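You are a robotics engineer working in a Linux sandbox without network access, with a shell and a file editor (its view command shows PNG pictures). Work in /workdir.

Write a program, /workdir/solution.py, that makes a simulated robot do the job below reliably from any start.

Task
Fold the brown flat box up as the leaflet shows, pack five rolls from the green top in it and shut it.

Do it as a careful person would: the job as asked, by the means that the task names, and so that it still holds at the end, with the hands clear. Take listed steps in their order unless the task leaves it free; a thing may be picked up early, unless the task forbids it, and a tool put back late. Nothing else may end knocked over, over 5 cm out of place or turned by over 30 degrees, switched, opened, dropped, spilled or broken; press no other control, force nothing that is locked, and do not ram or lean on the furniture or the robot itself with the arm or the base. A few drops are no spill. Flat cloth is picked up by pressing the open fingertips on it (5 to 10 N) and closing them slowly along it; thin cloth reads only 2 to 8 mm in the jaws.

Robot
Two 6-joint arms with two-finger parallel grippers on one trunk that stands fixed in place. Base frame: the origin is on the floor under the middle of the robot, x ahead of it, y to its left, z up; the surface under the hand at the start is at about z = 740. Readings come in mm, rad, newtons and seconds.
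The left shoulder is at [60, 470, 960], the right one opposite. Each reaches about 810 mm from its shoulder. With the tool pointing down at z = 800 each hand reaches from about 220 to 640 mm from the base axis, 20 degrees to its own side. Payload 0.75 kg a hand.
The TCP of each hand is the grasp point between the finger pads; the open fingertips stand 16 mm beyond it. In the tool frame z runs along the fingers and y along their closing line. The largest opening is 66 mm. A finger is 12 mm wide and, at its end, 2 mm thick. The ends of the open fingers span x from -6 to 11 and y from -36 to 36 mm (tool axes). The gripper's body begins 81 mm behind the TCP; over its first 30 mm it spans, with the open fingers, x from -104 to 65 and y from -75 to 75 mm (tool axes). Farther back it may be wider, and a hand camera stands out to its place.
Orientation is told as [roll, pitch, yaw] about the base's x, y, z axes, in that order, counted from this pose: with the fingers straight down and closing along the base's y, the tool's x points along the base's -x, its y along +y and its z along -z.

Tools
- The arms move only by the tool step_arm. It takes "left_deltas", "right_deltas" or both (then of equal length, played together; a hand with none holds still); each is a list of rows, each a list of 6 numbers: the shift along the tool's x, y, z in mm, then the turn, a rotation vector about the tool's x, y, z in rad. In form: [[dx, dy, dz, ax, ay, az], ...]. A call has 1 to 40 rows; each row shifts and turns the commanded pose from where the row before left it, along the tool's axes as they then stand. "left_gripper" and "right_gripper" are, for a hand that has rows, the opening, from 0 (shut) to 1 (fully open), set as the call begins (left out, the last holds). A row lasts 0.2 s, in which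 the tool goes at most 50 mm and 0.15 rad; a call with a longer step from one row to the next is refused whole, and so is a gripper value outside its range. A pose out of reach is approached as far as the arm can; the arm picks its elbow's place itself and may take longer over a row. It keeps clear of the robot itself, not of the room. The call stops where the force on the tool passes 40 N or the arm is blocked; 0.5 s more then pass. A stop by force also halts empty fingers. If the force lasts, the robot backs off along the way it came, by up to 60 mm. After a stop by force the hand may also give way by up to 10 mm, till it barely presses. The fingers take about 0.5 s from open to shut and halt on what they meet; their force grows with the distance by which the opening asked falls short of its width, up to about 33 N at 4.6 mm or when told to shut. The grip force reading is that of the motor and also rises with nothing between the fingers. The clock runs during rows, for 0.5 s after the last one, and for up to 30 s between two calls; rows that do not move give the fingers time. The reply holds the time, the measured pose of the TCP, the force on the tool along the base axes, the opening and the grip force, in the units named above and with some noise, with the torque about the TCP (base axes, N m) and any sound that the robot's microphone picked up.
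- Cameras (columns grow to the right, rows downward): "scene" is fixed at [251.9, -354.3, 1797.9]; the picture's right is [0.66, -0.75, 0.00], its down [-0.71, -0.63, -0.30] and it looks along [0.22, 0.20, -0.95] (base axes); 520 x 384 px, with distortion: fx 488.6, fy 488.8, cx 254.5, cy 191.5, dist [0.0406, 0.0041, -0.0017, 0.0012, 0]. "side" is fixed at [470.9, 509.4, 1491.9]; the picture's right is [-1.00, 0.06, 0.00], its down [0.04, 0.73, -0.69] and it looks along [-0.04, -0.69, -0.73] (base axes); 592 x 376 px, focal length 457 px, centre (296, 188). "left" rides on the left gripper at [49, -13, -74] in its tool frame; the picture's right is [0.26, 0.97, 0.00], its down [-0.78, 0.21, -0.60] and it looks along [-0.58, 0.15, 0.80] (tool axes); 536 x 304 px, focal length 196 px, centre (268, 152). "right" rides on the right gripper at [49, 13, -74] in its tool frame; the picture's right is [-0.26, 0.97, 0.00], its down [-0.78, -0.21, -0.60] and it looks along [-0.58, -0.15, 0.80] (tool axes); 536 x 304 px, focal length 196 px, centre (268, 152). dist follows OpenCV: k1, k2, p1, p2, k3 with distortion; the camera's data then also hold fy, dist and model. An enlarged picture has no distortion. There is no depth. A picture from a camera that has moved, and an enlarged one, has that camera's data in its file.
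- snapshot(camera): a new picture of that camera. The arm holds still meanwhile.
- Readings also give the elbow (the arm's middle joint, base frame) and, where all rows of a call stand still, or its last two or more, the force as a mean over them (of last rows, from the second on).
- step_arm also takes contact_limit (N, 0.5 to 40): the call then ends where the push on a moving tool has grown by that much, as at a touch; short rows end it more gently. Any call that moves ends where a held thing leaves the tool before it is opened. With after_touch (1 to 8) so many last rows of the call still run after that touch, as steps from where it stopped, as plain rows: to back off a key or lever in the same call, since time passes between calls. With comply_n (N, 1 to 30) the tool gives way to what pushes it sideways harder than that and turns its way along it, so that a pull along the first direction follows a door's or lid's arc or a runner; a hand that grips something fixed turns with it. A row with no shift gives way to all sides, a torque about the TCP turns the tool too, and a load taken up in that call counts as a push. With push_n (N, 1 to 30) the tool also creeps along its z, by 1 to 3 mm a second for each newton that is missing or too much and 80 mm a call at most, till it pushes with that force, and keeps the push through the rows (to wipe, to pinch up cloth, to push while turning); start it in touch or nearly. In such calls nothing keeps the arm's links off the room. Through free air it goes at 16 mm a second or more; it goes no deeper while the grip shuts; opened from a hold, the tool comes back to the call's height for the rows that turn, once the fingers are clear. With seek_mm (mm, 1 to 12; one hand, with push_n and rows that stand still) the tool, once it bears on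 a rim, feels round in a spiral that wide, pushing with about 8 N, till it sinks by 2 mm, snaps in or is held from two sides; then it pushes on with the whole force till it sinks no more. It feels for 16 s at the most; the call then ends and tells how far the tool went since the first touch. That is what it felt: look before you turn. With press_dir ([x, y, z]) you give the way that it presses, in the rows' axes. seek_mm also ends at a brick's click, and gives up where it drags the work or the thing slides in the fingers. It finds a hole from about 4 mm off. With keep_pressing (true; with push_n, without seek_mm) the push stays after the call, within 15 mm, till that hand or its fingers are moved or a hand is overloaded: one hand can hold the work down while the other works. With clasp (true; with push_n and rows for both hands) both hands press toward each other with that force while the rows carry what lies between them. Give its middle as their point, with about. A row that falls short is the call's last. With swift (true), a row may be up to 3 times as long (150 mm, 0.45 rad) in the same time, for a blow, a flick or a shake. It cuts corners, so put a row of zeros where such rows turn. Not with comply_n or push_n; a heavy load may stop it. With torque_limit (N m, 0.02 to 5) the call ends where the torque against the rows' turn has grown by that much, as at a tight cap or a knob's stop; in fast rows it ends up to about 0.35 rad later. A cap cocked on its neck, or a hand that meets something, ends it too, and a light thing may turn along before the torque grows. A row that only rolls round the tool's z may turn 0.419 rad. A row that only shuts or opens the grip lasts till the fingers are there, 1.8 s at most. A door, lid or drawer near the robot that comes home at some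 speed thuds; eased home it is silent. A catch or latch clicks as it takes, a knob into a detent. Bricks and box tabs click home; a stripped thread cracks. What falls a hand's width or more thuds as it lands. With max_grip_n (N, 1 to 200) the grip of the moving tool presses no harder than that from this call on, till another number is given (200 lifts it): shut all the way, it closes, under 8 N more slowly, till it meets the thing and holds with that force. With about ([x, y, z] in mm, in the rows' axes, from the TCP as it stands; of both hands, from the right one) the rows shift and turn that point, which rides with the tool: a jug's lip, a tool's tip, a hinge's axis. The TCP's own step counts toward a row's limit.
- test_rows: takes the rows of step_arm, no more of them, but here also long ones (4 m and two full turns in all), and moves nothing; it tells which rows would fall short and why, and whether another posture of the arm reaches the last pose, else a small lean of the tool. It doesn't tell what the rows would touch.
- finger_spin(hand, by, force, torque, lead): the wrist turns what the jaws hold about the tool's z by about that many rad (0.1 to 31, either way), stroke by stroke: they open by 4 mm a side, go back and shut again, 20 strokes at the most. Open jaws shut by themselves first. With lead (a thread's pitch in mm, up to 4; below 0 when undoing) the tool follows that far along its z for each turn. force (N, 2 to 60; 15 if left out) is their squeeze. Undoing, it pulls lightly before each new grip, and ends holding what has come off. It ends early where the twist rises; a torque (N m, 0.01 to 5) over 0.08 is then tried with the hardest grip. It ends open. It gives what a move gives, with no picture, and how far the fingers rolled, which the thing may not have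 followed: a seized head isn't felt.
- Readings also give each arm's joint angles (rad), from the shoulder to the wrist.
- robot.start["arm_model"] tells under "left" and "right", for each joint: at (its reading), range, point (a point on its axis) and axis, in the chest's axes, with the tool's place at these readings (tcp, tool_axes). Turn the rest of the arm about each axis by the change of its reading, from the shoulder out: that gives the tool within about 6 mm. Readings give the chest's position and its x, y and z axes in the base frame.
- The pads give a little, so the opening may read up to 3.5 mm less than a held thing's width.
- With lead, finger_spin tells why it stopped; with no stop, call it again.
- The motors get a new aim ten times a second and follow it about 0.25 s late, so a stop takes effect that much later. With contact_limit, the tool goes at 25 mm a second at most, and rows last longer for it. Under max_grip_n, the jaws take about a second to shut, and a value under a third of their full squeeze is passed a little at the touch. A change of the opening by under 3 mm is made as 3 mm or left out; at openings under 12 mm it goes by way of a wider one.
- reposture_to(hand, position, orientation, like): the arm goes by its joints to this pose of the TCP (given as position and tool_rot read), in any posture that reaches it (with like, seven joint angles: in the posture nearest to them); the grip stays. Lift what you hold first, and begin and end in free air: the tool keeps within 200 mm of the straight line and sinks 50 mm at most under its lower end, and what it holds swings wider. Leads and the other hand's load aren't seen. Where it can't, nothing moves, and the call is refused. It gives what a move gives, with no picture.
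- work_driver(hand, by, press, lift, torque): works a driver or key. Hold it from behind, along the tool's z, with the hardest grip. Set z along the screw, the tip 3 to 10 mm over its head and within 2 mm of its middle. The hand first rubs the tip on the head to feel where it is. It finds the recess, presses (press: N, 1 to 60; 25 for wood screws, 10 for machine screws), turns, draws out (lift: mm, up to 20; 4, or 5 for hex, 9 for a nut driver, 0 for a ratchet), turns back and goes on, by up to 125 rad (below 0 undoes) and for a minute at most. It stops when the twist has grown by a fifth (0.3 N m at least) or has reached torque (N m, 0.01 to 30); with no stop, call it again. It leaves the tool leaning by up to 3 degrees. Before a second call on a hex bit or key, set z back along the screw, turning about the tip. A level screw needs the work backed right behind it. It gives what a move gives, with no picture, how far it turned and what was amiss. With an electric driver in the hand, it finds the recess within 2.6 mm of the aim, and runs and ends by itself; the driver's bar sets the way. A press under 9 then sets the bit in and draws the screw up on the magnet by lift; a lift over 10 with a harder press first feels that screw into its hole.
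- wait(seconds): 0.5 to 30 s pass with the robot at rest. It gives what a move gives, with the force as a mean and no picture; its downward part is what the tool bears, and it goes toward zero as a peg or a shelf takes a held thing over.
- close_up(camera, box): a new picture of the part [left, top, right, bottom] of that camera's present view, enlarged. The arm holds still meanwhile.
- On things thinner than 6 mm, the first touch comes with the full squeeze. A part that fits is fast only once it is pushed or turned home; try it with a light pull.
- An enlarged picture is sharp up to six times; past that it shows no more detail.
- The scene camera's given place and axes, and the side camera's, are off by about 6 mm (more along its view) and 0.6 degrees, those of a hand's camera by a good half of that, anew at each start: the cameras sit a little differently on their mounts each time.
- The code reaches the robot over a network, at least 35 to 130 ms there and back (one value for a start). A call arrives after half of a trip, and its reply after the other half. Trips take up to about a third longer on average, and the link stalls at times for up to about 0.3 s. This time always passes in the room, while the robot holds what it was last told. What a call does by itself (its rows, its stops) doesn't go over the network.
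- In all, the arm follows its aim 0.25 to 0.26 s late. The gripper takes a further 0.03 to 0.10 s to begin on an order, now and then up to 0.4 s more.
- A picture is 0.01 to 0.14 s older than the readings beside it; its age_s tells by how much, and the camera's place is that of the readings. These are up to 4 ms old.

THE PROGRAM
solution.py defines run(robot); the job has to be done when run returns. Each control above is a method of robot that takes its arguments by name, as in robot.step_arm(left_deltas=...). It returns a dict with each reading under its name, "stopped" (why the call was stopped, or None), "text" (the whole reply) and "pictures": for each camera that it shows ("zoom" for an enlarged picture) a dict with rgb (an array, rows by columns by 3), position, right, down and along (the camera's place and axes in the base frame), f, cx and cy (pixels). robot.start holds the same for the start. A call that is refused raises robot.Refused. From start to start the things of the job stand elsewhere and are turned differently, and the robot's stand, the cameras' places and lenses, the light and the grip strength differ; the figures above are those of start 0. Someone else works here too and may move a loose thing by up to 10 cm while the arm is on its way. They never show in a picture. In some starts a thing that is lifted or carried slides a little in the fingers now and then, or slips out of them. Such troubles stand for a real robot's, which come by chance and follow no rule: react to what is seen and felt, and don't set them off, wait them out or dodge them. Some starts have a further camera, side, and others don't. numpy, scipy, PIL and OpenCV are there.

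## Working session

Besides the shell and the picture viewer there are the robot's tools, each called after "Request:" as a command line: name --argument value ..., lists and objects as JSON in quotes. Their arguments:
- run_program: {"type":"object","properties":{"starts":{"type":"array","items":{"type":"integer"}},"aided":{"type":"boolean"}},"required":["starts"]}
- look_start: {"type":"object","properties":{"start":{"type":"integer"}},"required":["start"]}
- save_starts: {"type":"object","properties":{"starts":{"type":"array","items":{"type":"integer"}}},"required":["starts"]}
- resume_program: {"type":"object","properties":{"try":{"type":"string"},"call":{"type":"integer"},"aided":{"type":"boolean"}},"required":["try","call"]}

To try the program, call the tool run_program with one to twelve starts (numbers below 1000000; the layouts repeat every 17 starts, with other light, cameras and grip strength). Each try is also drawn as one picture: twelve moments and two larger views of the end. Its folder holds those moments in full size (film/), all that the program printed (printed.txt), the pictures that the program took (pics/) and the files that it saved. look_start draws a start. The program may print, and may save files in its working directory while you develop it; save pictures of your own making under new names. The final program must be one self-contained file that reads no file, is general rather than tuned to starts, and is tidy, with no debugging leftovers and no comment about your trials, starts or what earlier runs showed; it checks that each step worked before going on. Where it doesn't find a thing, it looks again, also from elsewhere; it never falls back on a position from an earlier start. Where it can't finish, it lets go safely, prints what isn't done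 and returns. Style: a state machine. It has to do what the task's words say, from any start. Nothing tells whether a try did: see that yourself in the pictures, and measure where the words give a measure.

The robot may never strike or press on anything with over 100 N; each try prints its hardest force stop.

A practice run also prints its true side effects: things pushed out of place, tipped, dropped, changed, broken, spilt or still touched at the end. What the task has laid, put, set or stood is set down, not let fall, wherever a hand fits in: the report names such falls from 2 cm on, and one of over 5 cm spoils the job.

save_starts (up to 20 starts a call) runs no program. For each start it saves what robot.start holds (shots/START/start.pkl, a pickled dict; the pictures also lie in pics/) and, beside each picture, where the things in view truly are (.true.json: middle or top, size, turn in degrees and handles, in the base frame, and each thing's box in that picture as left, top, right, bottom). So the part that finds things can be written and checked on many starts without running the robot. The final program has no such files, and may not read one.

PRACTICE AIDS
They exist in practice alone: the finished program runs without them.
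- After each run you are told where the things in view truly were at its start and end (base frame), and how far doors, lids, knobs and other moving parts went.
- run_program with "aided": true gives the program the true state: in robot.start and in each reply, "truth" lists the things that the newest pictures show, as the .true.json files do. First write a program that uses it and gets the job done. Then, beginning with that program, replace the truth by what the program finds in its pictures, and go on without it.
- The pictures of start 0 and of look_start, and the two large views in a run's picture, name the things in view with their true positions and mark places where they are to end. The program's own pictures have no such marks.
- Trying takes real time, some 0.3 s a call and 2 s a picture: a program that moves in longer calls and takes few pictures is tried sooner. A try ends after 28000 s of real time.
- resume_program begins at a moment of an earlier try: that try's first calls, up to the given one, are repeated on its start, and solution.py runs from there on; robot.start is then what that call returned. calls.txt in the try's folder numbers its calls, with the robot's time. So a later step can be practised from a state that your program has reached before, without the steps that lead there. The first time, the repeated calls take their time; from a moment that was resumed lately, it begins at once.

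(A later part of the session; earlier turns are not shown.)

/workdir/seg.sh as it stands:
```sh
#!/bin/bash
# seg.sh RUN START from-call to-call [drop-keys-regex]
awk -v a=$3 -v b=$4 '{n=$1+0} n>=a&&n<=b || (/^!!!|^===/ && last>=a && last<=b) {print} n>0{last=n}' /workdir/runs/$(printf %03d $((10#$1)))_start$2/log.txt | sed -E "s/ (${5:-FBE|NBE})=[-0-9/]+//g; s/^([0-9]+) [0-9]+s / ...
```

```bash
cd /workdir && ./seg.sh 152 414 236 282 xx 210; ./seg.sh 152 414 360 505 "FBE|NBE" 190 | grep -v "^[0-9]* travel" | head -150
```

```text
236 fold R6 tip 73,-46,13 miss -3,-1,-1 w33 g0 F7,1,23 | FFE=-1 FS=134 NBE=1 NS=77 box 385 -245 -3 
237 fold R3 tip 70,-46,11 miss -1,-1,1 w26 g10 F4,-1,23 | FBE=-20 FFE=-20 FS=144 NBE=1 NS=77 box 385 -246 -3 
238 fold R1 tip 69,-45,11 miss -1,0,1 w24 g12 F2,2,6 | FBE=-27 FFE=-27 FS=146 NBE=1 NS=77 box 383 -246 -2 
239 fold R1 tip 74,-44,15 miss 0,1,1 w36 g0 F-3,-1,-0 | FBE=-8 FFE=-8 FS=130 NBE=1 NS=76 box 384 -246 -1 
240 fold R3 tip 82,-43,15 miss 1,2,3 w45 g0 F-2,-1,0 | FBE=-8 FFE=-8 FS=111 NS=76 box 384 -246 -2 
241 fold R4 tip 87,-44,7 miss 1,1,2 w50 g0 F-8,-4,8 | FBE=-8 FFE=-8 FS=91 NS=76 box 381 -246 -2 
242 fold R2 tip 89,-44,2 miss -0,1,1 w58 g0 F-11,-4,9 | FBE=-8 FFE=-8 FS=80 NS=76 box 380 -246 -2 
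243 fold R5 tip 91,-45,70 miss 1,0,1 w58 g0 F-0,1,-7 | FBE=-8 FFE=-8 FS=80 NS=76 box 380 -246 -2 
244 measure_flap R8 tip 156,-95,191 miss -1,0,-0 w66 g0 F-15,-4,-2 | FBE=-8 FFE=-8 FS=80 NBE=1 box 380 -246 -2 
245 SEE right measure_flap ok clash 0.02 0.5s box 379 -250 -1.4 err [-0.6 -4.3  0.6] FS=79/80 FFE=4/-8 FBE=-4/-8
246 measure_flap R8 tip 51,-107,112 miss -1,-2,0 w66 g0 F12,4,-3 | FBE=-8 FFE=-8 FS=80 NBE=1 NS=76 box 380 -246 -2 
247 SEE right measure_flap ok clash 0.14 0.5s box 378 -249 -1.4 err [-1.9 -2.8  0.6] FS=82/80 FFE=3/-8 NS=80/76
=== MARK lip.247 real 195
248 bring R8 tip -110,0,82 miss 1,0,1 w40 g0 F-0,-0,5 | FS=80 NBE=1 NFE=1 NS=76 box 380 -246 -2 
249 SEE right bring FAIL clash 0.81 0.1s box 378 -249 -1.4 err [-1.9 -2.8  0.6] NS=80/76
249 SEE right bring FAIL clash 0.81 0.1s box 378 -249 -1.4 err [-1.9 -2.8  0.6] NS=80/76
!!! SETBACK lip the box does not look as expected observe <- bring:1455 <- lip:1894
250 let_go R2 tip -111,-0,81 miss -1,-1,-1 w52 g0 F-3,-3,1 | FS=80 NBE=1 NFE=1 NS=76 box 380 -246 -2 
251 let_go R5 tip -119,1,155 miss -1,1,-0 w52 g0 F1,2,-7 | FS=80 NBE=1 NFE=1 NS=76 box 380 -246 -2 
252 park R16 tip -72,-353,245 miss 0,0,1 w66 g0 F-7,4,-5 | NBE=1 box 380 -246 -2 
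253 SEE scene locate ok clash 0.07 0.2s box 377 -248 -1.4 err [-3.  -1.5  0.6] 
254 SEE scene recover ok clash 0.03 0.8s box 377 -247 -1.5 err [-3.3 -1.3  0.5] 
=== MARK lip.254 real 201
255 bring R16 tip -109,-1,82 miss 1,-1,1 w40 g0 F0,-1,4 | FS=80 NBE=1 NFE=1 NS=76 box 380 -246 -2 
256 SEE right bring FAIL clash 0.73 0.1s box 377 -247 -1.5 err [-3.3 -1.3  0.5] front=-5/0 rim=17/-0 inner=4/-0
256 SEE right bring FAIL clash 0.73 0.1s box 377 -247 -1.5 err [-3.3 -1.3  0.5] front=-5/0 rim=17/-0 inner=4/-0
!!! SETBACK lip the box does not look as expected observe <- bring:1455 <- lip:1894
257 let_go R2 tip -109,-0,81 miss 0,1,-1 w52 g0 F2,1,4 | FS=80 NBE=1 NFE=1 NS=76 box 380 -246 -2 
258 let_go R5 tip -117,1,154 miss 0,0,-1 w52 g0 F2,1,-7 | FS=80 NBE=1 NFE=1 NS=76 box 380 -246 -2 
259 park R15 tip -71,-354,244 miss -0,0,0 w66 g0 F-7,4,-4 | NBE=1 box 380 -246 -2 
260 SEE scene locate ok clash 0.03 0.1s box 377 -248 -1.4 err [-3.5 -1.6  0.6] 
261 SEE scene recover ok clash 0.02 0.7s box 377 -247 -1.5 err [-3.3 -1.3  0.5] 
=== MARK lip.261 real 207
262 bring R16 tip -110,0,82 miss 0,0,1 w40 g0 F0,-1,5 | FS=80 NBE=1 NFE=1 NS=76 box 380 -246 -2 
263 SEE right bring FAIL clash 0.64 0.1s box 377 -247 -1.5 err [-3.3 -1.3  0.5] front=-6/0 rim=17/-0 inner=4/-0
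263 SEE right bring FAIL clash 0.64 0.1s box 377 -247 -1.5 err [-3.3 -1.3  0.5] front=-6/0 rim=17/-0 inner=4/-0
!!! SETBACK lip the box does not look as expected observe <- bring:1455 <- lip:1894
264 let_go R2 tip -110,1,81 miss 0,1,-1 w52 g0 F1,1,5 | FS=80 NBE=1 NFE=1 NS=76 box 380 -246 -2 
265 let_go R5 tip -119,0,155 miss -1,0,-1 w52 g0 F1,1,-9 | FS=80 NBE=1 NFE=1 NS=76 box 380 -246 -2 
266 park R16 tip -72,-355,244 miss -1,-1,0 w66 g0 F-7,4,-4 | NBE=1 box 380 -246 -2 
267 SEE scene locate ok clash 0.03 0.1s box 377 -248 -1.4 err [-3.5 -1.6  0.6] 
268 SEE scene recover ok clash 0.02 0.7s box 377 -247 -1.5 err [-3.3 -1.4  0.5] 
=== MARK lip.268 real 213
269 bring R16 tip -109,0,81 miss 1,0,0 w40 g0 F0,0,5 | FS=80 NBE=1 NFE=1 NS=76 box 380 -246 -2 
270 SEE right bring ok clash 0.08 0.1s box 376 -253 -1.1 err [-3.7 -7.2  0.9] front=-6/0 rim=15/-0
271 bring R4 tip -109,-0,36 miss 1,-0,0 w40 g0 F1,1,5 | FS=80 NBE=1 NFE=1 NS=76 box 380 -246 -2 
272 bring R1 tip -110,-1,35 miss 0,-1,-1 w40 g0 F5,8,-6 | FS=80 NBE=1 NFE=1 NS=76 box 380 -246 -2 
273 bring R1 tip -110,-1,35 miss 0,-1,-1 w2 g33 F3,4,0 | FS=80 NBE=1 NFE=1 NS=83 box 379 -246 -2 
274 bring R7 tip -66,-4,35 miss 0,-1,-1 w2 g33 F-7,-6,8 | FS=80 NBE=1 NFE=1 NS=84 box 422 -247 0 
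275 bring R1 tip -108,1,35 miss 2,1,-1 w40 g0 F-0,-1,4 | FS=80 NBE=1 NFE=1 NS=78 box 422 -247 0 
276 bring R3 tip -109,-1,104 miss 2,-1,-2 w40 g0 F1,1,-8 | FS=80 NBE=1 NFE=1 NS=78 box 422 -247 0 
277 SEE right bring ok clash 0.02 0.1s box 420 -254 -0.2 err [-2.2 -6.8 -0.2] front=-6/1 rim=15/-0
278 measure_flap R18 tip -53,185,188 miss -3,0,-3 w66 g0 F-10,-14,-4 | FFE=-8 FS=80 NBE=1 NFE=1 NS=78 box 422 -247 0 
279 SEE right measure_flap ok clash 0.01 0.5s box 422 -247 0.1 err [-0.2 -0.2  0.1] front=-5/1 rim=14/-0
280 measure_flap R8 tip -59,79,113 miss 1,-1,1 w66 g0 F10,10,-3 | FFE=-8 FS=80 NBE=1 NFE=1 NS=78 box 422 -247 0 
281 SEE right measure_flap ok clash 0.03 0.7s box 422 -248 0.1 err [-0.5 -1.5  0.1] front=-5/1 rim=20/-0
=== MARK back_ears.281 real 223
282 bring R18 tip -108,-0,81 miss 2,-0,1 w40 g0 F1,2,4 | FS=80 NBE=1 NFE=1 NS=78 box 422 -247 0 
360 sweep_ear L6 tip 86,35,11 miss -1,3,-3 w20 g0 F-16,17,4 | FFE=168 FS=77 NS=72 box 396 -75 -1 
361 sweep_ear L1 tip 89,33,10 miss -1,2,-2 w20 g0 F-18,20,6 | FFE=172 FS=70 NS=72 box 396 -75 -1 
362 sweep_ear L16 tip 56,98,96 miss 1,2,-2 w20 g0 F-2,2,-7 | FFE=91 FS=70 box 396 -75 -1 
363 turn_ears_in L27 tip 30,125,99 miss -0,0,-1 w65 g0 F13,-13,-3 | FFE=91 FS=70 box 397 -75 -1 
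364 SEE left turn_ears_in ok clash 0.03 0.3s box 395 -76 -0.6 err [-1.9 -1.1  0.4] rim=12/-0 inner=-7/-0 FFE=93/91
=== MARK front_wall.364 real 319
365 look_at_front L14 tip -44,124,124 miss 1,-0,-0 w65 g0 F12,-16,-3 | FS=70 NFE=88 NS=72 box 397 -75 -1 
366 SEE left look_at_front ok clash 0.02 0.5s box 395 -77 -0.7 err [-2.2 -1.7  0.3] front=0/0 rim=3/-0 NFE=92/88
367 lift_front L9 tip 3,199,49 miss 3,-0,2 w65 g0 F2,-2,5 | FS=70 NS=72 box 397 -76 -1 
368 lift_front L6 tip 2,160,22 miss 2,2,-0 w65 g0 F-10,8,6 | FFE=91 FS=70 NFE=88 box 397 -76 -1 
369 lift_front L1 tip 2,158,22 miss 2,0,-0 w65 g0 F-9,7,5 | FFE=91 FS=70 NFE=88 box 397 -76 -1 
370 lift_front L36 tip 0,45,83 miss 0,1,-2 w65 g0 F-12,14,2 | FFE=91 FS=70 NFE=88 box 397 -76 -1 
371 lift_front L16 tip 1,162,105 miss 1,-0,1 w65 g0 F10,-9,-6 | FS=70 NS=72 box 397 -76 -1 
372 look_at_front L8 tip -45,124,123 miss -0,0,-1 w65 g0 F-9,15,-1 | FS=70 NFE=88 NS=72 box 397 -76 -1 
373 SEE left look_at_front ok clash 0.02 0.6s box 395 -77 -0.8 err [-2.4 -0.9  0.2] front=1/0 rim=-1/-0 NS=68/72 NFE=92/88
374 lift_front L9 tip 0,198,51 miss 0,0,4 w65 g0 F3,-2,4 | FS=70 NS=72 box 397 -76 -1 
375 lift_front L6 tip 1,159,22 miss 1,2,-0 w65 g0 F-9,9,5 | FFE=91 FS=70 NFE=88 box 397 -76 -1 
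376 lift_front L1 tip 1,157,22 miss 1,0,-0 w65 g0 F-9,10,6 | FFE=91 FS=70 NFE=88 box 397 -76 -1 
377 lift_front L36 tip -0,44,81 miss -0,1,-4 w65 g0 F-11,14,2 | FFE=91 FS=70 NFE=88 box 397 -76 -1 
378 lift_front L16 tip 2,161,105 miss 2,-1,2 w65 g0 F11,-10,-6 | FS=70 NS=72 box 397 -76 -1 
379 look_at_front L8 tip -45,123,121 miss -0,-0,-3 w65 g0 F-11,15,-0 | FS=70 NFE=88 NS=72 box 397 -76 -1 
380 SEE left look_at_front ok clash 0.02 0.6s box 395 -78 -0.6 err [-2.1 -1.6  0.4] front=-1/0 rim=8/-0 FS=73/70 NS=63/72 NFE=92/88
381 lift_front L9 tip 1,199,50 miss 1,-0,3 w65 g0 F3,-2,5 | FS=70 NS=72 box 397 -76 -1 
382 lift_front L6 tip 1,159,22 miss 1,1,-0 w65 g0 F-9,9,5 | FFE=91 FS=70 NFE=88 box 397 -76 -1 
383 lift_front L1 tip 1,158,22 miss 1,-1,-0 w65 g0 F-10,6,5 | FFE=91 FS=70 NFE=88 box 397 -76 -1 
384 lift_front L36 tip -0,44,82 miss -0,0,-3 w65 g0 F-12,13,2 | FFE=91 FS=70 NFE=88 box 397 -76 -1 
385 lift_front L16 tip 1,162,105 miss 1,-1,2 w65 g0 F11,-9,-6 | FS=70 NS=72 box 397 -76 -1 
386 look_at_front L8 tip -46,123,121 miss -1,-0,-3 w65 g0 F-11,15,-1 | FS=70 NFE=88 NS=72 box 397 -76 -1 
387 SEE left look_at_front ok clash 0.02 0.6s box 395 -78 -0.7 err [-1.9 -1.9  0.3] front=-1/0 rim=8/-0 NS=58/72 NFE=92/88
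388 lift_front L9 tip 0,198,50 miss 0,-1,2 w65 g0 F3,-2,4 | FS=70 NS=72 box 397 -76 -1 
389 lift_front L6 tip -0,159,22 miss -0,1,-0 w65 g0 F-10,10,4 | FFE=91 FS=70 NFE=88 box 397 -76 -1 
390 lift_front L1 tip 0,158,22 miss 0,0,-0 w65 g0 F-9,7,6 | FFE=91 FS=70 NFE=88 box 397 -77 -1 
391 lift_front L36 tip 0,44,82 miss 0,-0,-3 w65 g0 F-13,14,2 | FFE=91 FS=70 NFE=88 box 397 -77 -1 
392 lift_front L16 tip 2,161,106 miss 2,-2,2 w65 g0 F11,-10,-6 | FS=70 NS=72 box 397 -77 -1 
!!! SETBACK front_wall the front wall does not stay up front_wall:1921
393 let_go L2 tip 1,161,106 miss -0,0,-0 w65 g0 F11,-9,-6 | FS=70 NS=72 box 397 -77 -1 
394 let_go L6 tip 1,201,169 miss 1,-3,2 w65 g0 F12,-9,-3 | FFE=91 FS=70 NFE=88 NS=72 box 397 -77 -1 
395 let_go R2 tip 7,-68,6 miss 4,-1,1 w58 g0 F4,5,31 | FFE=91 FS=70 NFE=88 NS=72 box 395 -78 -1 
396 let_go R7 tip 5,-101,72 miss -0,-0,-1 w58 g0 F8,5,-6 | FS=70 NS=72 box 391 -82 0 
397 park L15 tip -106,502,245 miss -2,-5,1 w65 g0 F11,-3,2 | FFE=91 FS=70 NS=72 box 391 -82 0 
398 park R22 tip -90,-523,247 miss 1,1,3 w66 g0 F-7,5,-5 |  box 391 -82 0 
399 SEE scene locate ok clash 0.02 0.2s box 388 -84 -0.2 err [-3.1 -2.4 -0.2] inner=18/-0
400 SEE scene recover ok clash 0.02 1.0s box 388 -84 -0.3 err [-2.7 -2.2 -0.3] inner=9/-0
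=== MARK front_wall.400 real 372
401 stand_by R17 tip 1,-200,111 miss 1,-0,1 w66 g0 F-7,-5,1 | FS=70 NS=72 box 391 -82 0 
402 look_at_front L14 tip -48,122,121 miss -3,-2,-3 w65 g0 F-10,15,-2 | FFE=91 NFE=88 box 391 -82 0 
403 SEE left look_at_front ok clash 0.02 0.7s box 389 -84 -0.7 err [-2.4 -1.6 -0.7] front=-0/0 rim=7/-0 inner=-6/-0 FFE=96/91 NFE=93/88
404 stand_by L19 tip -1,200,110 miss -1,-0,0 w65 g0 F12,-11,-2 | NFE=88 box 391 -82 0 
405 pin R32 tip -1,-70,91 miss -1,-2,-2 w46 g0 F0,-1,5 | FS=70 NS=72 box 391 -82 0 
406 pin R4 tip -0,-68,12 miss -0,-0,0 w46 g0 F-7,-4,5 | FS=70 NS=72 box 391 -82 0 
407 pin R6 tip 0,-67,5 miss 0,1,1 w46 g0 F2,8,32 | FS=70 NS=72 box 391 -82 0 
408 lift_front L20 tip 3,201,51 miss 3,2,4 w65 g0 F2,-2,4 | FS=70 NS=72 box 391 -83 0 
409 lift_front L6 tip -0,163,21 miss -0,5,-2 w66 g1 F-14,14,9 | FFE=91 NFE=88 NS=72 box 391 -83 -1 
410 lift_front L1 tip 2,162,21 miss 2,4,-2 w66 g2 F-17,20,12 | FFE=91 NFE=88 NS=72 box 392 -84 -1 
411 lift_front L36 tip 16,137,61 miss 16,94,-24 w66 g1 F5,-1,0 | FFE=91 inner=40 NFE=88 NS=72 rim=9 box 398 -90 -4 [force]
!!! SETBACK front_wall stopped in row 14 (left hand): the force on the tool passed its limit at 40 N (the readings are from after the stop); the commanded pose is now the measured one send:9
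413 let_go L2 tip 16,140,59 miss 0,3,-3 w66 g1 F-2,5,4 | FFE=91 inner=36 NFE=88 NS=72 rim=9 box 398 -90 -4 
414 let_go L5 tip 13,184,114 miss -1,1,-6 w65 g0 F12,-10,-4 | FS=70 front=1 inner=20 NS=72 rim=2 box 398 -90 -4 
415 let_go R2 tip 4,-72,6 miss 1,0,0 w58 g0 F-1,-1,1 | FS=70 inner=20 NS=72 rim=2 box 394 -89 -4 
416 let_go R6 tip 5,-102,81 miss 2,4,8 w58 g0 F9,6,-6 | FS=70 inner=20 NS=72 rim=2 box 394 -90 -4 
417 park L16 tip -98,510,243 miss -1,-2,-1 w65 g0 F11,-3,2 | FFE=91 FS=70 NS=72 box 394 -90 -4 
418 park R22 tip -88,-517,245 miss -3,1,1 w66 g0 F-6,5,-4 |  box 394 -90 -4 
419 SEE scene locate ok clash 0.02 0.2s box 391 -91 -3.8 err [-3.  -1.4  0.2] 
420 SEE scene recover ok clash 0.01 0.8s box 391 -91 -3.8 err [-2.9 -1.3  0.2] 
=== MARK front_wall.420 real 401
421 stand_by R17 tip 3,-195,116 miss 3,5,6 w66 g0 F-9,-5,2 | FS=70 NS=72 box 394 -90 -4 
422 look_at_front L14 tip -53,123,115 miss -8,-1,-9 w65 g0 F-11,15,-1 | FFE=91 inner=20 NFE=88 NS=72 rim=2 box 394 -90 -4 
423 SEE left look_at_front ok clash 0.02 0.6s box 391 -90 -4.0 err [-3.1 -0.5 -0. ] front=0/0 rim=16/2 inner=4/20 FFE=97/91 NFE=94/88
424 stand_by L20 tip -2,199,108 miss -2,-1,-2 w65 g0 F15,-11,-4 | FFE=91 inner=20 NFE=88 rim=2 box 394 -90 -4 
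425 pin R32 tip 1,-67,96 miss 1,1,4 w46 g0 F1,1,5 | FS=70 inner=20 NS=72 rim=2 box 394 -90 -4 
426 pin R1 tip 1,-67,92 miss 1,1,-0 w46 g0 F1,-1,4 | FS=70 inner=20 NS=72 rim=2 box 394 -90 -4 
427 pin R4 tip 1,-66,15 miss 1,2,3 w46 g0 F-6,-5,6 | FS=70 inner=20 NS=72 rim=2 box 394 -90 -4 
428 pin R1 tip -0,-65,12 miss -0,3,-0 w46 g0 F1,-1,4 | FS=70 inner=20 NS=72 rim=2 box 394 -90 -4 
429 pin R6 tip -0,-64,5 miss -0,4,1 w46 g0 F-4,4,27 | FS=70 inner=20 NS=72 rim=2 box 394 -90 -4 
430 lift_front L21 tip -0,194,44 miss -0,1,-3 w65 g0 F3,-2,4 | FS=70 inner=20 NS=72 rim=2 box 394 -90 -4 
431 lift_front L6 tip -2,154,19 miss -2,2,-3 w65 g0 F-10,9,6 | FFE=91 inner=20 NFE=88 NS=72 rim=2 box 394 -90 -4 
432 lift_front L1 tip 1,152,22 miss 1,0,-0 w65 g0 F-3,2,-7 | FFE=91 inner=20 NFE=88 NS=72 rim=2 box 394 -90 -4 
433 lift_front L34 tip 1,47,83 miss 1,4,-3 w66 g1 F-15,16,3 | FFE=101 front=94 inner=22 NFE=102 NS=72 rim=6 box 394 -91 -4 
434 lift_front L16 tip -1,162,102 miss -1,-0,-2 w65 g0 F12,-9,-6 | FS=70 front=44 inner=20 NS=72 rim=3 box 394 -91 -4 
435 look_at_front L8 tip -46,124,122 miss -1,0,-2 w65 g0 F-12,15,-1 | FS=70 front=44 inner=20 NFE=88 NS=72 rim=3 box 394 -91 -4 
436 SEE left look_at_front ok clash 0.02 0.6s box 391 -92 -4.2 err [-3.3 -1.  -0.2] front=43/44 rim=15/3 inner=10/20 NS=68/72 NFE=94/88
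=== MARK lip_over.436 real 425
437 roll_lip_over L13 tip -34,227,42 miss 1,2,-1 w4 g0 F-1,0,4 | FS=70 front=44 inner=20 NS=72 rim=3 box 394 -91 -4 
438 unpin R6 tip 1,-62,104 miss 0,4,6 w46 g0 F-1,1,-6 | FS=70 front=44 inner=20 NFE=88 NS=72 rim=3 box 394 -92 -4 
439 hold_side R8 tip -113,-22,80 miss 2,3,5 w49 g0 F1,0,6 | FFE=91 front=44 inner=20 NFE=88 NS=72 rim=3 box 394 -92 -4 
440 hold_side R3 tip -115,-25,31 miss 0,0,1 w49 g0 F3,2,4 | FFE=91 front=44 inner=20 NFE=88 NS=72 rim=3 box 394 -92 -4 
441 hold_side R3 tip -104,-20,32 miss 0,5,2 w2 g33 F-6,-6,4 | back=1 front=44 inner=20 NFE=88 NS=92 rim=3 box 394 -86 -4 UP 743 1 
442 hold_side R3 tip -104,-21,30 miss -0,4,0 w2 g33 F-3,-2,10 | front=44 inner=20 NFE=88 NS=92 rim=3 box 394 -87 -4 
443 roll_lip_over L2 tip -33,207,20 miss 2,-0,-0 w4 g0 F-8,6,6 | FFE=91 front=44 inner=20 NFE=88 NS=92 rim=3 box 394 -87 -4 
444 roll_lip_over L1 tip -34,207,19 miss 1,0,-1 w4 g0 F8,-4,-7 | FFE=91 front=44 inner=20 NFE=88 NS=92 rim=3 box 394 -87 -4 
445 roll_lip_over L13 tip -36,152,48 miss -1,-0,-2 w4 g0 F-2,2,-6 | FFE=91 front=44 inner=20 NFE=88 NS=92 rim=3 box 394 -87 -4 
446 fold_to L23 tip -36,80,80 miss -1,2,-2 w4 g0 F-9,12,3 | FFE=91 FS=70 front=90 inner=21 NFE=90 NS=92 rim=4 box 394 -87 -4 
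447 fold_to L1 tip -36,79,80 miss -1,0,-2 w4 g0 F-9,11,4 | FFE=92 FS=70 front=90 inner=22 NFE=90 NS=92 rim=5 box 394 -87 -4 
448 fold_to L8 tip -35,75,63 miss 0,-2,5 w50 g0 F-10,14,8 | FFE=101 FS=71 front=90 inner=48 NFE=90 NS=92 rim=17 box 394 -87 -4 
449 fold_to L1 tip -35,75,62 miss 0,-2,4 w50 g1 F-7,10,9 | FFE=101 FS=72 front=90 inner=50 NFE=90 NS=92 rim=17 box 394 -87 -4 
450 fold_to L3 tip -32,72,59 miss 3,-1,11 w50 g0 F-13,19,14 | FFE=103 FS=73 front=91 inner=55 NFE=90 NS=92 rim=18 box 396 -89 -4 
451 fold_to L1 tip -32,71,58 miss 3,-2,9 w50 g0 F-11,18,19 | FFE=104 FS=73 front=91 inner=57 NFE=90 NS=92 rim=19 box 396 -90 -4 
452 let_side_go R1 tip -103,-25,30 miss 3,-0,-0 w2 g33 F10,9,-12 | FFE=106 FS=74 front=91 inner=59 NFE=111 NS=91 rim=19 box 395 -92 -4 
453 let_side_go R1 tip -104,-24,34 miss 2,1,4 w30 g0 F7,6,-7 | FFE=106 FS=75 front=91 inner=61 NFE=111 NS=91 rim=19 box 395 -92 -4 
454 let_side_go R2 tip -104,-21,85 miss 3,4,5 w30 g0 F-1,-1,-8 | FFE=106 FS=75 front=91 inner=62 NFE=110 NS=91 rim=19 box 395 -92 -4 
455 hold_side R8 tip 113,-22,75 miss -2,3,-0 w48 g0 F-8,-5,2 | FFE=107 FS=76 front=91 inner=64 NFE=107 NS=91 rim=19 box 395 -92 -4 
456 hold_side R3 tip 112,-24,28 miss -4,1,-2 w48 g0 F-3,-2,3 | FFE=107 FS=76 front=91 inner=65 NFE=106 NS=91 rim=19 box 395 -92 -4 
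457 hold_side R1 tip 118,-21,37 miss 2,4,7 w48 g0 F2,1,-6 | FFE=107 FS=76 front=91 inner=66 NFE=105 NS=91 rim=19 box 395 -92 -4 
458 hold_side R3 tip 109,-24,39 miss 4,1,9 w2 g33 F14,7,-1 | FFE=92 FS=92 front=90 inner=75 NFE=91 NS=80 rim=18 box 396 -95 -5 
459 let_side_go R1 tip 108,-22,39 miss 3,3,9 w2 g33 F-12,-10,10 | FFE=92 FS=92 front=91 inner=76 NFE=92 NS=80 rim=18 box 395 -93 -4 
460 let_side_go R1 tip 107,-21,33 miss 1,4,3 w30 g0 F-4,-3,3 | FFE=92 FS=92 front=90 inner=76 NFE=92 NS=80 rim=18 box 395 -93 -4 
461 let_side_go R3 tip 106,-21,88 miss -0,4,8 w30 g0 F-0,1,-7 | FFE=91 FS=83 front=90 inner=77 NFE=92 NS=80 rim=18 box 395 -93 -4 
462 SEE right roll_lip_over ok clash 0.03 0.4s box 401 -97 -4.3 err [ 6.  -3.9 -0.3] rim=51/18 inner=50/77 FS=90/83
463 lead L5 tip -55,69,47 miss 2,3,-1 w38 g1 F-6,12,7 | FFE=92 FS=81 front=90 inner=88 NFE=92 NS=80 rim=15 box 388 -90 -4 
464 lead L3 tip -55,66,45 miss 2,0,7 w35 g2 F1,-1,2 | FFE=92 FS=81 front=91 inner=94 NFE=92 NS=81 rim=16 box 388 -93 -3 [held thing]
466 lead L1 tip -54,66,44 miss 3,1,7 w35 g1 F-4,10,12 | FFE=92 FS=81 front=91 inner=96 NFE=92 NS=81 rim=16 box 388 -93 -3 
467 lead L3 tip -54,66,42 miss 3,-1,11 w33 g3 F-6,12,17 | FFE=92 FS=82 front=91 inner=102 NFE=92 NS=82 rim=18 box 388 -93 -3 
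468 lead L3 tip -55,67,41 miss 2,-2,14 w30 g12 F-7,16,21 | FFE=91 FS=83 front=91 inner=108 NFE=91 NS=83 rim=20 box 388 -94 -3 
469 lead L2 tip -55,69,40 miss 2,-3,17 w26 g29 F-6,17,24 | FFE=90 FS=84 front=89 inner=112 NFE=90 NS=84 rim=24 box 388 -94 -3 
470 lead L2 tip -55,71,39 miss 2,-7,18 w22 g29 F1,6,25 | FFE=90 FS=85 front=90 inner=117 NFE=90 NS=85 rim=27 box 388 -94 -3 
471 squeeze L1 tip -58,72,31 miss -1,-6,8 w29 g8 F3,-4,0 | FFE=90 FS=85 front=90 inner=119 NFE=90 NS=85 rim=24 box 387 -90 -4 
472 squeeze L1 tip -58,73,30 miss -1,-5,7 w28 g2 F-2,6,1 | FFE=90 FS=86 front=90 inner=120 NFE=90 NS=86 rim=26 box 387 -89 -4 [held thing]
474 squeeze L1 tip -58,74,29 miss -1,-4,6 w28 g2 F4,-8,6 | FFE=90 FS=86 front=90 inner=122 NFE=90 NS=86 rim=25 box 386 -89 -4 
475 squeeze L3 tip -57,77,28 miss -0,-1,5 w13 g33 F1,-1,8 | FFE=90 FS=87 front=90 inner=125 NFE=90 NS=87 rim=44 box 385 -92 -5 
=== MARK lock.475 real 464
476 press_tabs_home R8 tip 89,66,103 miss 1,-1,3 w66 g0 F-14,-13,0 | FFE=90 FS=88 front=90 inner=122 NFE=90 NS=88 rim=58 box 385 -94 -5 
477 SEE right press_tabs_home ok clash 0.01 0.1s box 386 -96 -5.0 err [ 1.1 -2.1  0. ] rim=64/58 inner=110/122
478 press_tabs_home R7 tip 89,80,65 miss 1,0,2 w0 g26 F-0,-0,4 | FFE=90 FS=88 front=90 inner=121 NFE=90 NS=88 rim=58 box 385 -94 -5 
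479 press_tabs_home R1 tip 88,80,64 miss -0,0,0 w0 g26 F3,2,3 | FFE=90 FS=88 front=90 inner=121 NFE=90 NS=88 rim=58 box 385 -94 -5 
480 press_tabs_home R8 tip 88,81,60 miss 0,1,4 w0 g26 F-0,1,12 | FFE=90 FS=88 front=90 inner=121 NFE=90 NS=88 rim=59 box 385 -94 -5 
481 press_tabs_home R7 tip 88,80,60 miss -0,-0,4 w0 g26 F12,18,21 | FFE=90 FS=88 front=90 inner=120 NFE=90 NS=88 rim=60 box 385 -94 -5 
482 work_walls L4 tip -43,78,27 miss -0,-2,3 w9 g33 F-5,14,11 | FFE=90 FS=88 front=90 inner=115 NFE=90 NS=88 rim=65 box 385 -95 -5 
483 work_walls L4 tip -44,79,26 miss -1,-3,2 w11 g33 F-8,19,10 | FFE=90 FS=88 front=90 inner=108 NFE=90 NS=88 rim=72 box 385 -95 -5 
484 work_walls L2 tip -47,80,19 miss -4,-2,-5 w20 g0 F-1,4,2 | FFE=90 FS=89 front=90 inner=104 NFE=90 NS=89 rim=74 box 385 -95 -5 
485 work_walls L3 tip -48,77,20 miss -4,-1,-3 w20 g0 F9,-17,-7 | FFE=90 FS=89 front=90 inner=101 NFE=90 NS=89 rim=78 box 385 -95 -5 
486 work_walls L3 tip -47,77,20 miss -4,-1,-3 w8 g33 F10,-17,-0 | FFE=90 FS=89 front=90 inner=100 NFE=90 NS=89 rim=80 box 384 -95 -5 [heard: click, click]
487 press_tabs_home R7 tip 85,55,120 miss -0,1,7 w0 g26 F11,14,-3 | FFE=90 FS=89 front=90 inner=100 NFE=90 NS=89 rim=80 box 385 -95 -5 
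488 press_tabs_home R2 tip 88,22,119 miss 0,2,3 w0 g26 F13,10,-3 | FFE=90 FS=89 front=90 inner=100 NFE=90 NS=89 rim=80 box 385 -95 -5 
489 let_front_go L2 tip -47,78,21 miss -4,-0,-3 w34 g0 F9,-18,-6 | FFE=90 FS=89 front=90 inner=100 NFE=90 NS=89 rim=79 box 385 -95 -5 
490 let_front_go L3 tip -46,78,87 miss -3,-0,-2 w34 g0 F-1,2,-7 | FFE=90 FS=89 front=90 inner=100 NFE=90 NS=89 rim=79 box 385 -95 -5 
491 look_at_front L8 tip -49,124,122 miss -4,-0,-3 w66 g0 F11,-15,-3 | FFE=90 FS=89 front=90 inner=100 NFE=90 NS=89 rim=79 box 385 -95 -5 
492 SEE left look_at_front ok clash 0.01 0.6s box 382 -95 -5.2 err [-2.5 -0.1 -0.2] front=89/90 rim=82/79 inner=98/100
493 park L16 tip -134,513,243 miss -2,-2,-1 w66 g0 F11,-2,2 | FFE=90 FS=89 front=90 inner=100 NFE=90 rim=79 box 385 -95 -5 
494 press_rim_level R8 tip 2,77,111 miss 2,0,1 w66 g0 F-7,-11,1 | FFE=90 FS=89 front=90 inner=100 NFE=90 NS=89 rim=79 box 385 -95 -5 
495 SEE right press_rim_level ok clash 0.09 0.1s box 385 -96 -5.0 err [-0.3 -1.2 -0. ] rim=82/79
496 press_rim_level R4 tip 1,77,69 miss 1,1,-1 w30 g0 F2,2,4 | FFE=90 FS=89 front=90 inner=100 NFE=90 NS=89 rim=79 box 385 -95 -5 
497 press_rim_level R1 tip 0,75,67 miss 0,-1,-3 w30 g0 F10,15,-4 | FFE=90 FS=89 front=90 inner=100 NFE=90 NS=89 rim=79 box 385 -95 -5 
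498 press_rim_level R1 tip 2,78,72 miss 2,1,2 w30 g0 F1,0,-7 | FFE=90 FS=89 front=90 inner=100 NFE=90 NS=89 rim=79 box 385 -95 -5 
499 press_rim_level R10 tip 1,76,58 miss 1,-0,2 w30 g0 F6,10,18 | FFE=90 FS=89 front=90 inner=100 NFE=90 NS=89 rim=79 box 385 -95 -5 
500 press_rim_level R10 tip 1,76,57 miss 1,-1,2 w30 g0 F5,10,23 | FFE=90 FS=89 front=90 inner=100 NFE=90 NS=89 rim=80 box 385 -95 -5 
501 press_rim_level R10 tip 1,75,57 miss 1,-1,2 w30 g0 F-4,-1,19 | FFE=90 FS=89 front=90 inner=99 NFE=90 NS=89 rim=80 box 385 -95 -5 
502 press_rim_level R10 tip 1,75,57 miss 1,-2,2 w30 g0 F3,13,25 | FFE=90 FS=89 front=91 inner=97 NFE=90 NS=89 rim=82 box 385 -95 -5 
503 press_rim_level R10 tip 1,74,57 miss 1,-2,1 w30 g0 F4,12,25 | FFE=90 FS=89 front=91 inner=93 NFE=90 NS=89 rim=86 box 385 -95 -5 
504 press_rim_level R5 tip 1,78,113 miss 1,1,3 w30 g0 F0,-1,-6 | FFE=90 FS=89 front=90 inner=93 NFE=90 NS=89 rim=86 box 384 -98 -5 
505 SEE right press_rim_level ok clash 0.15 0.1s box 383 -100 -4.9 err [-0.5 -1.9  0.1] rim=82/86 inner=98/93
```

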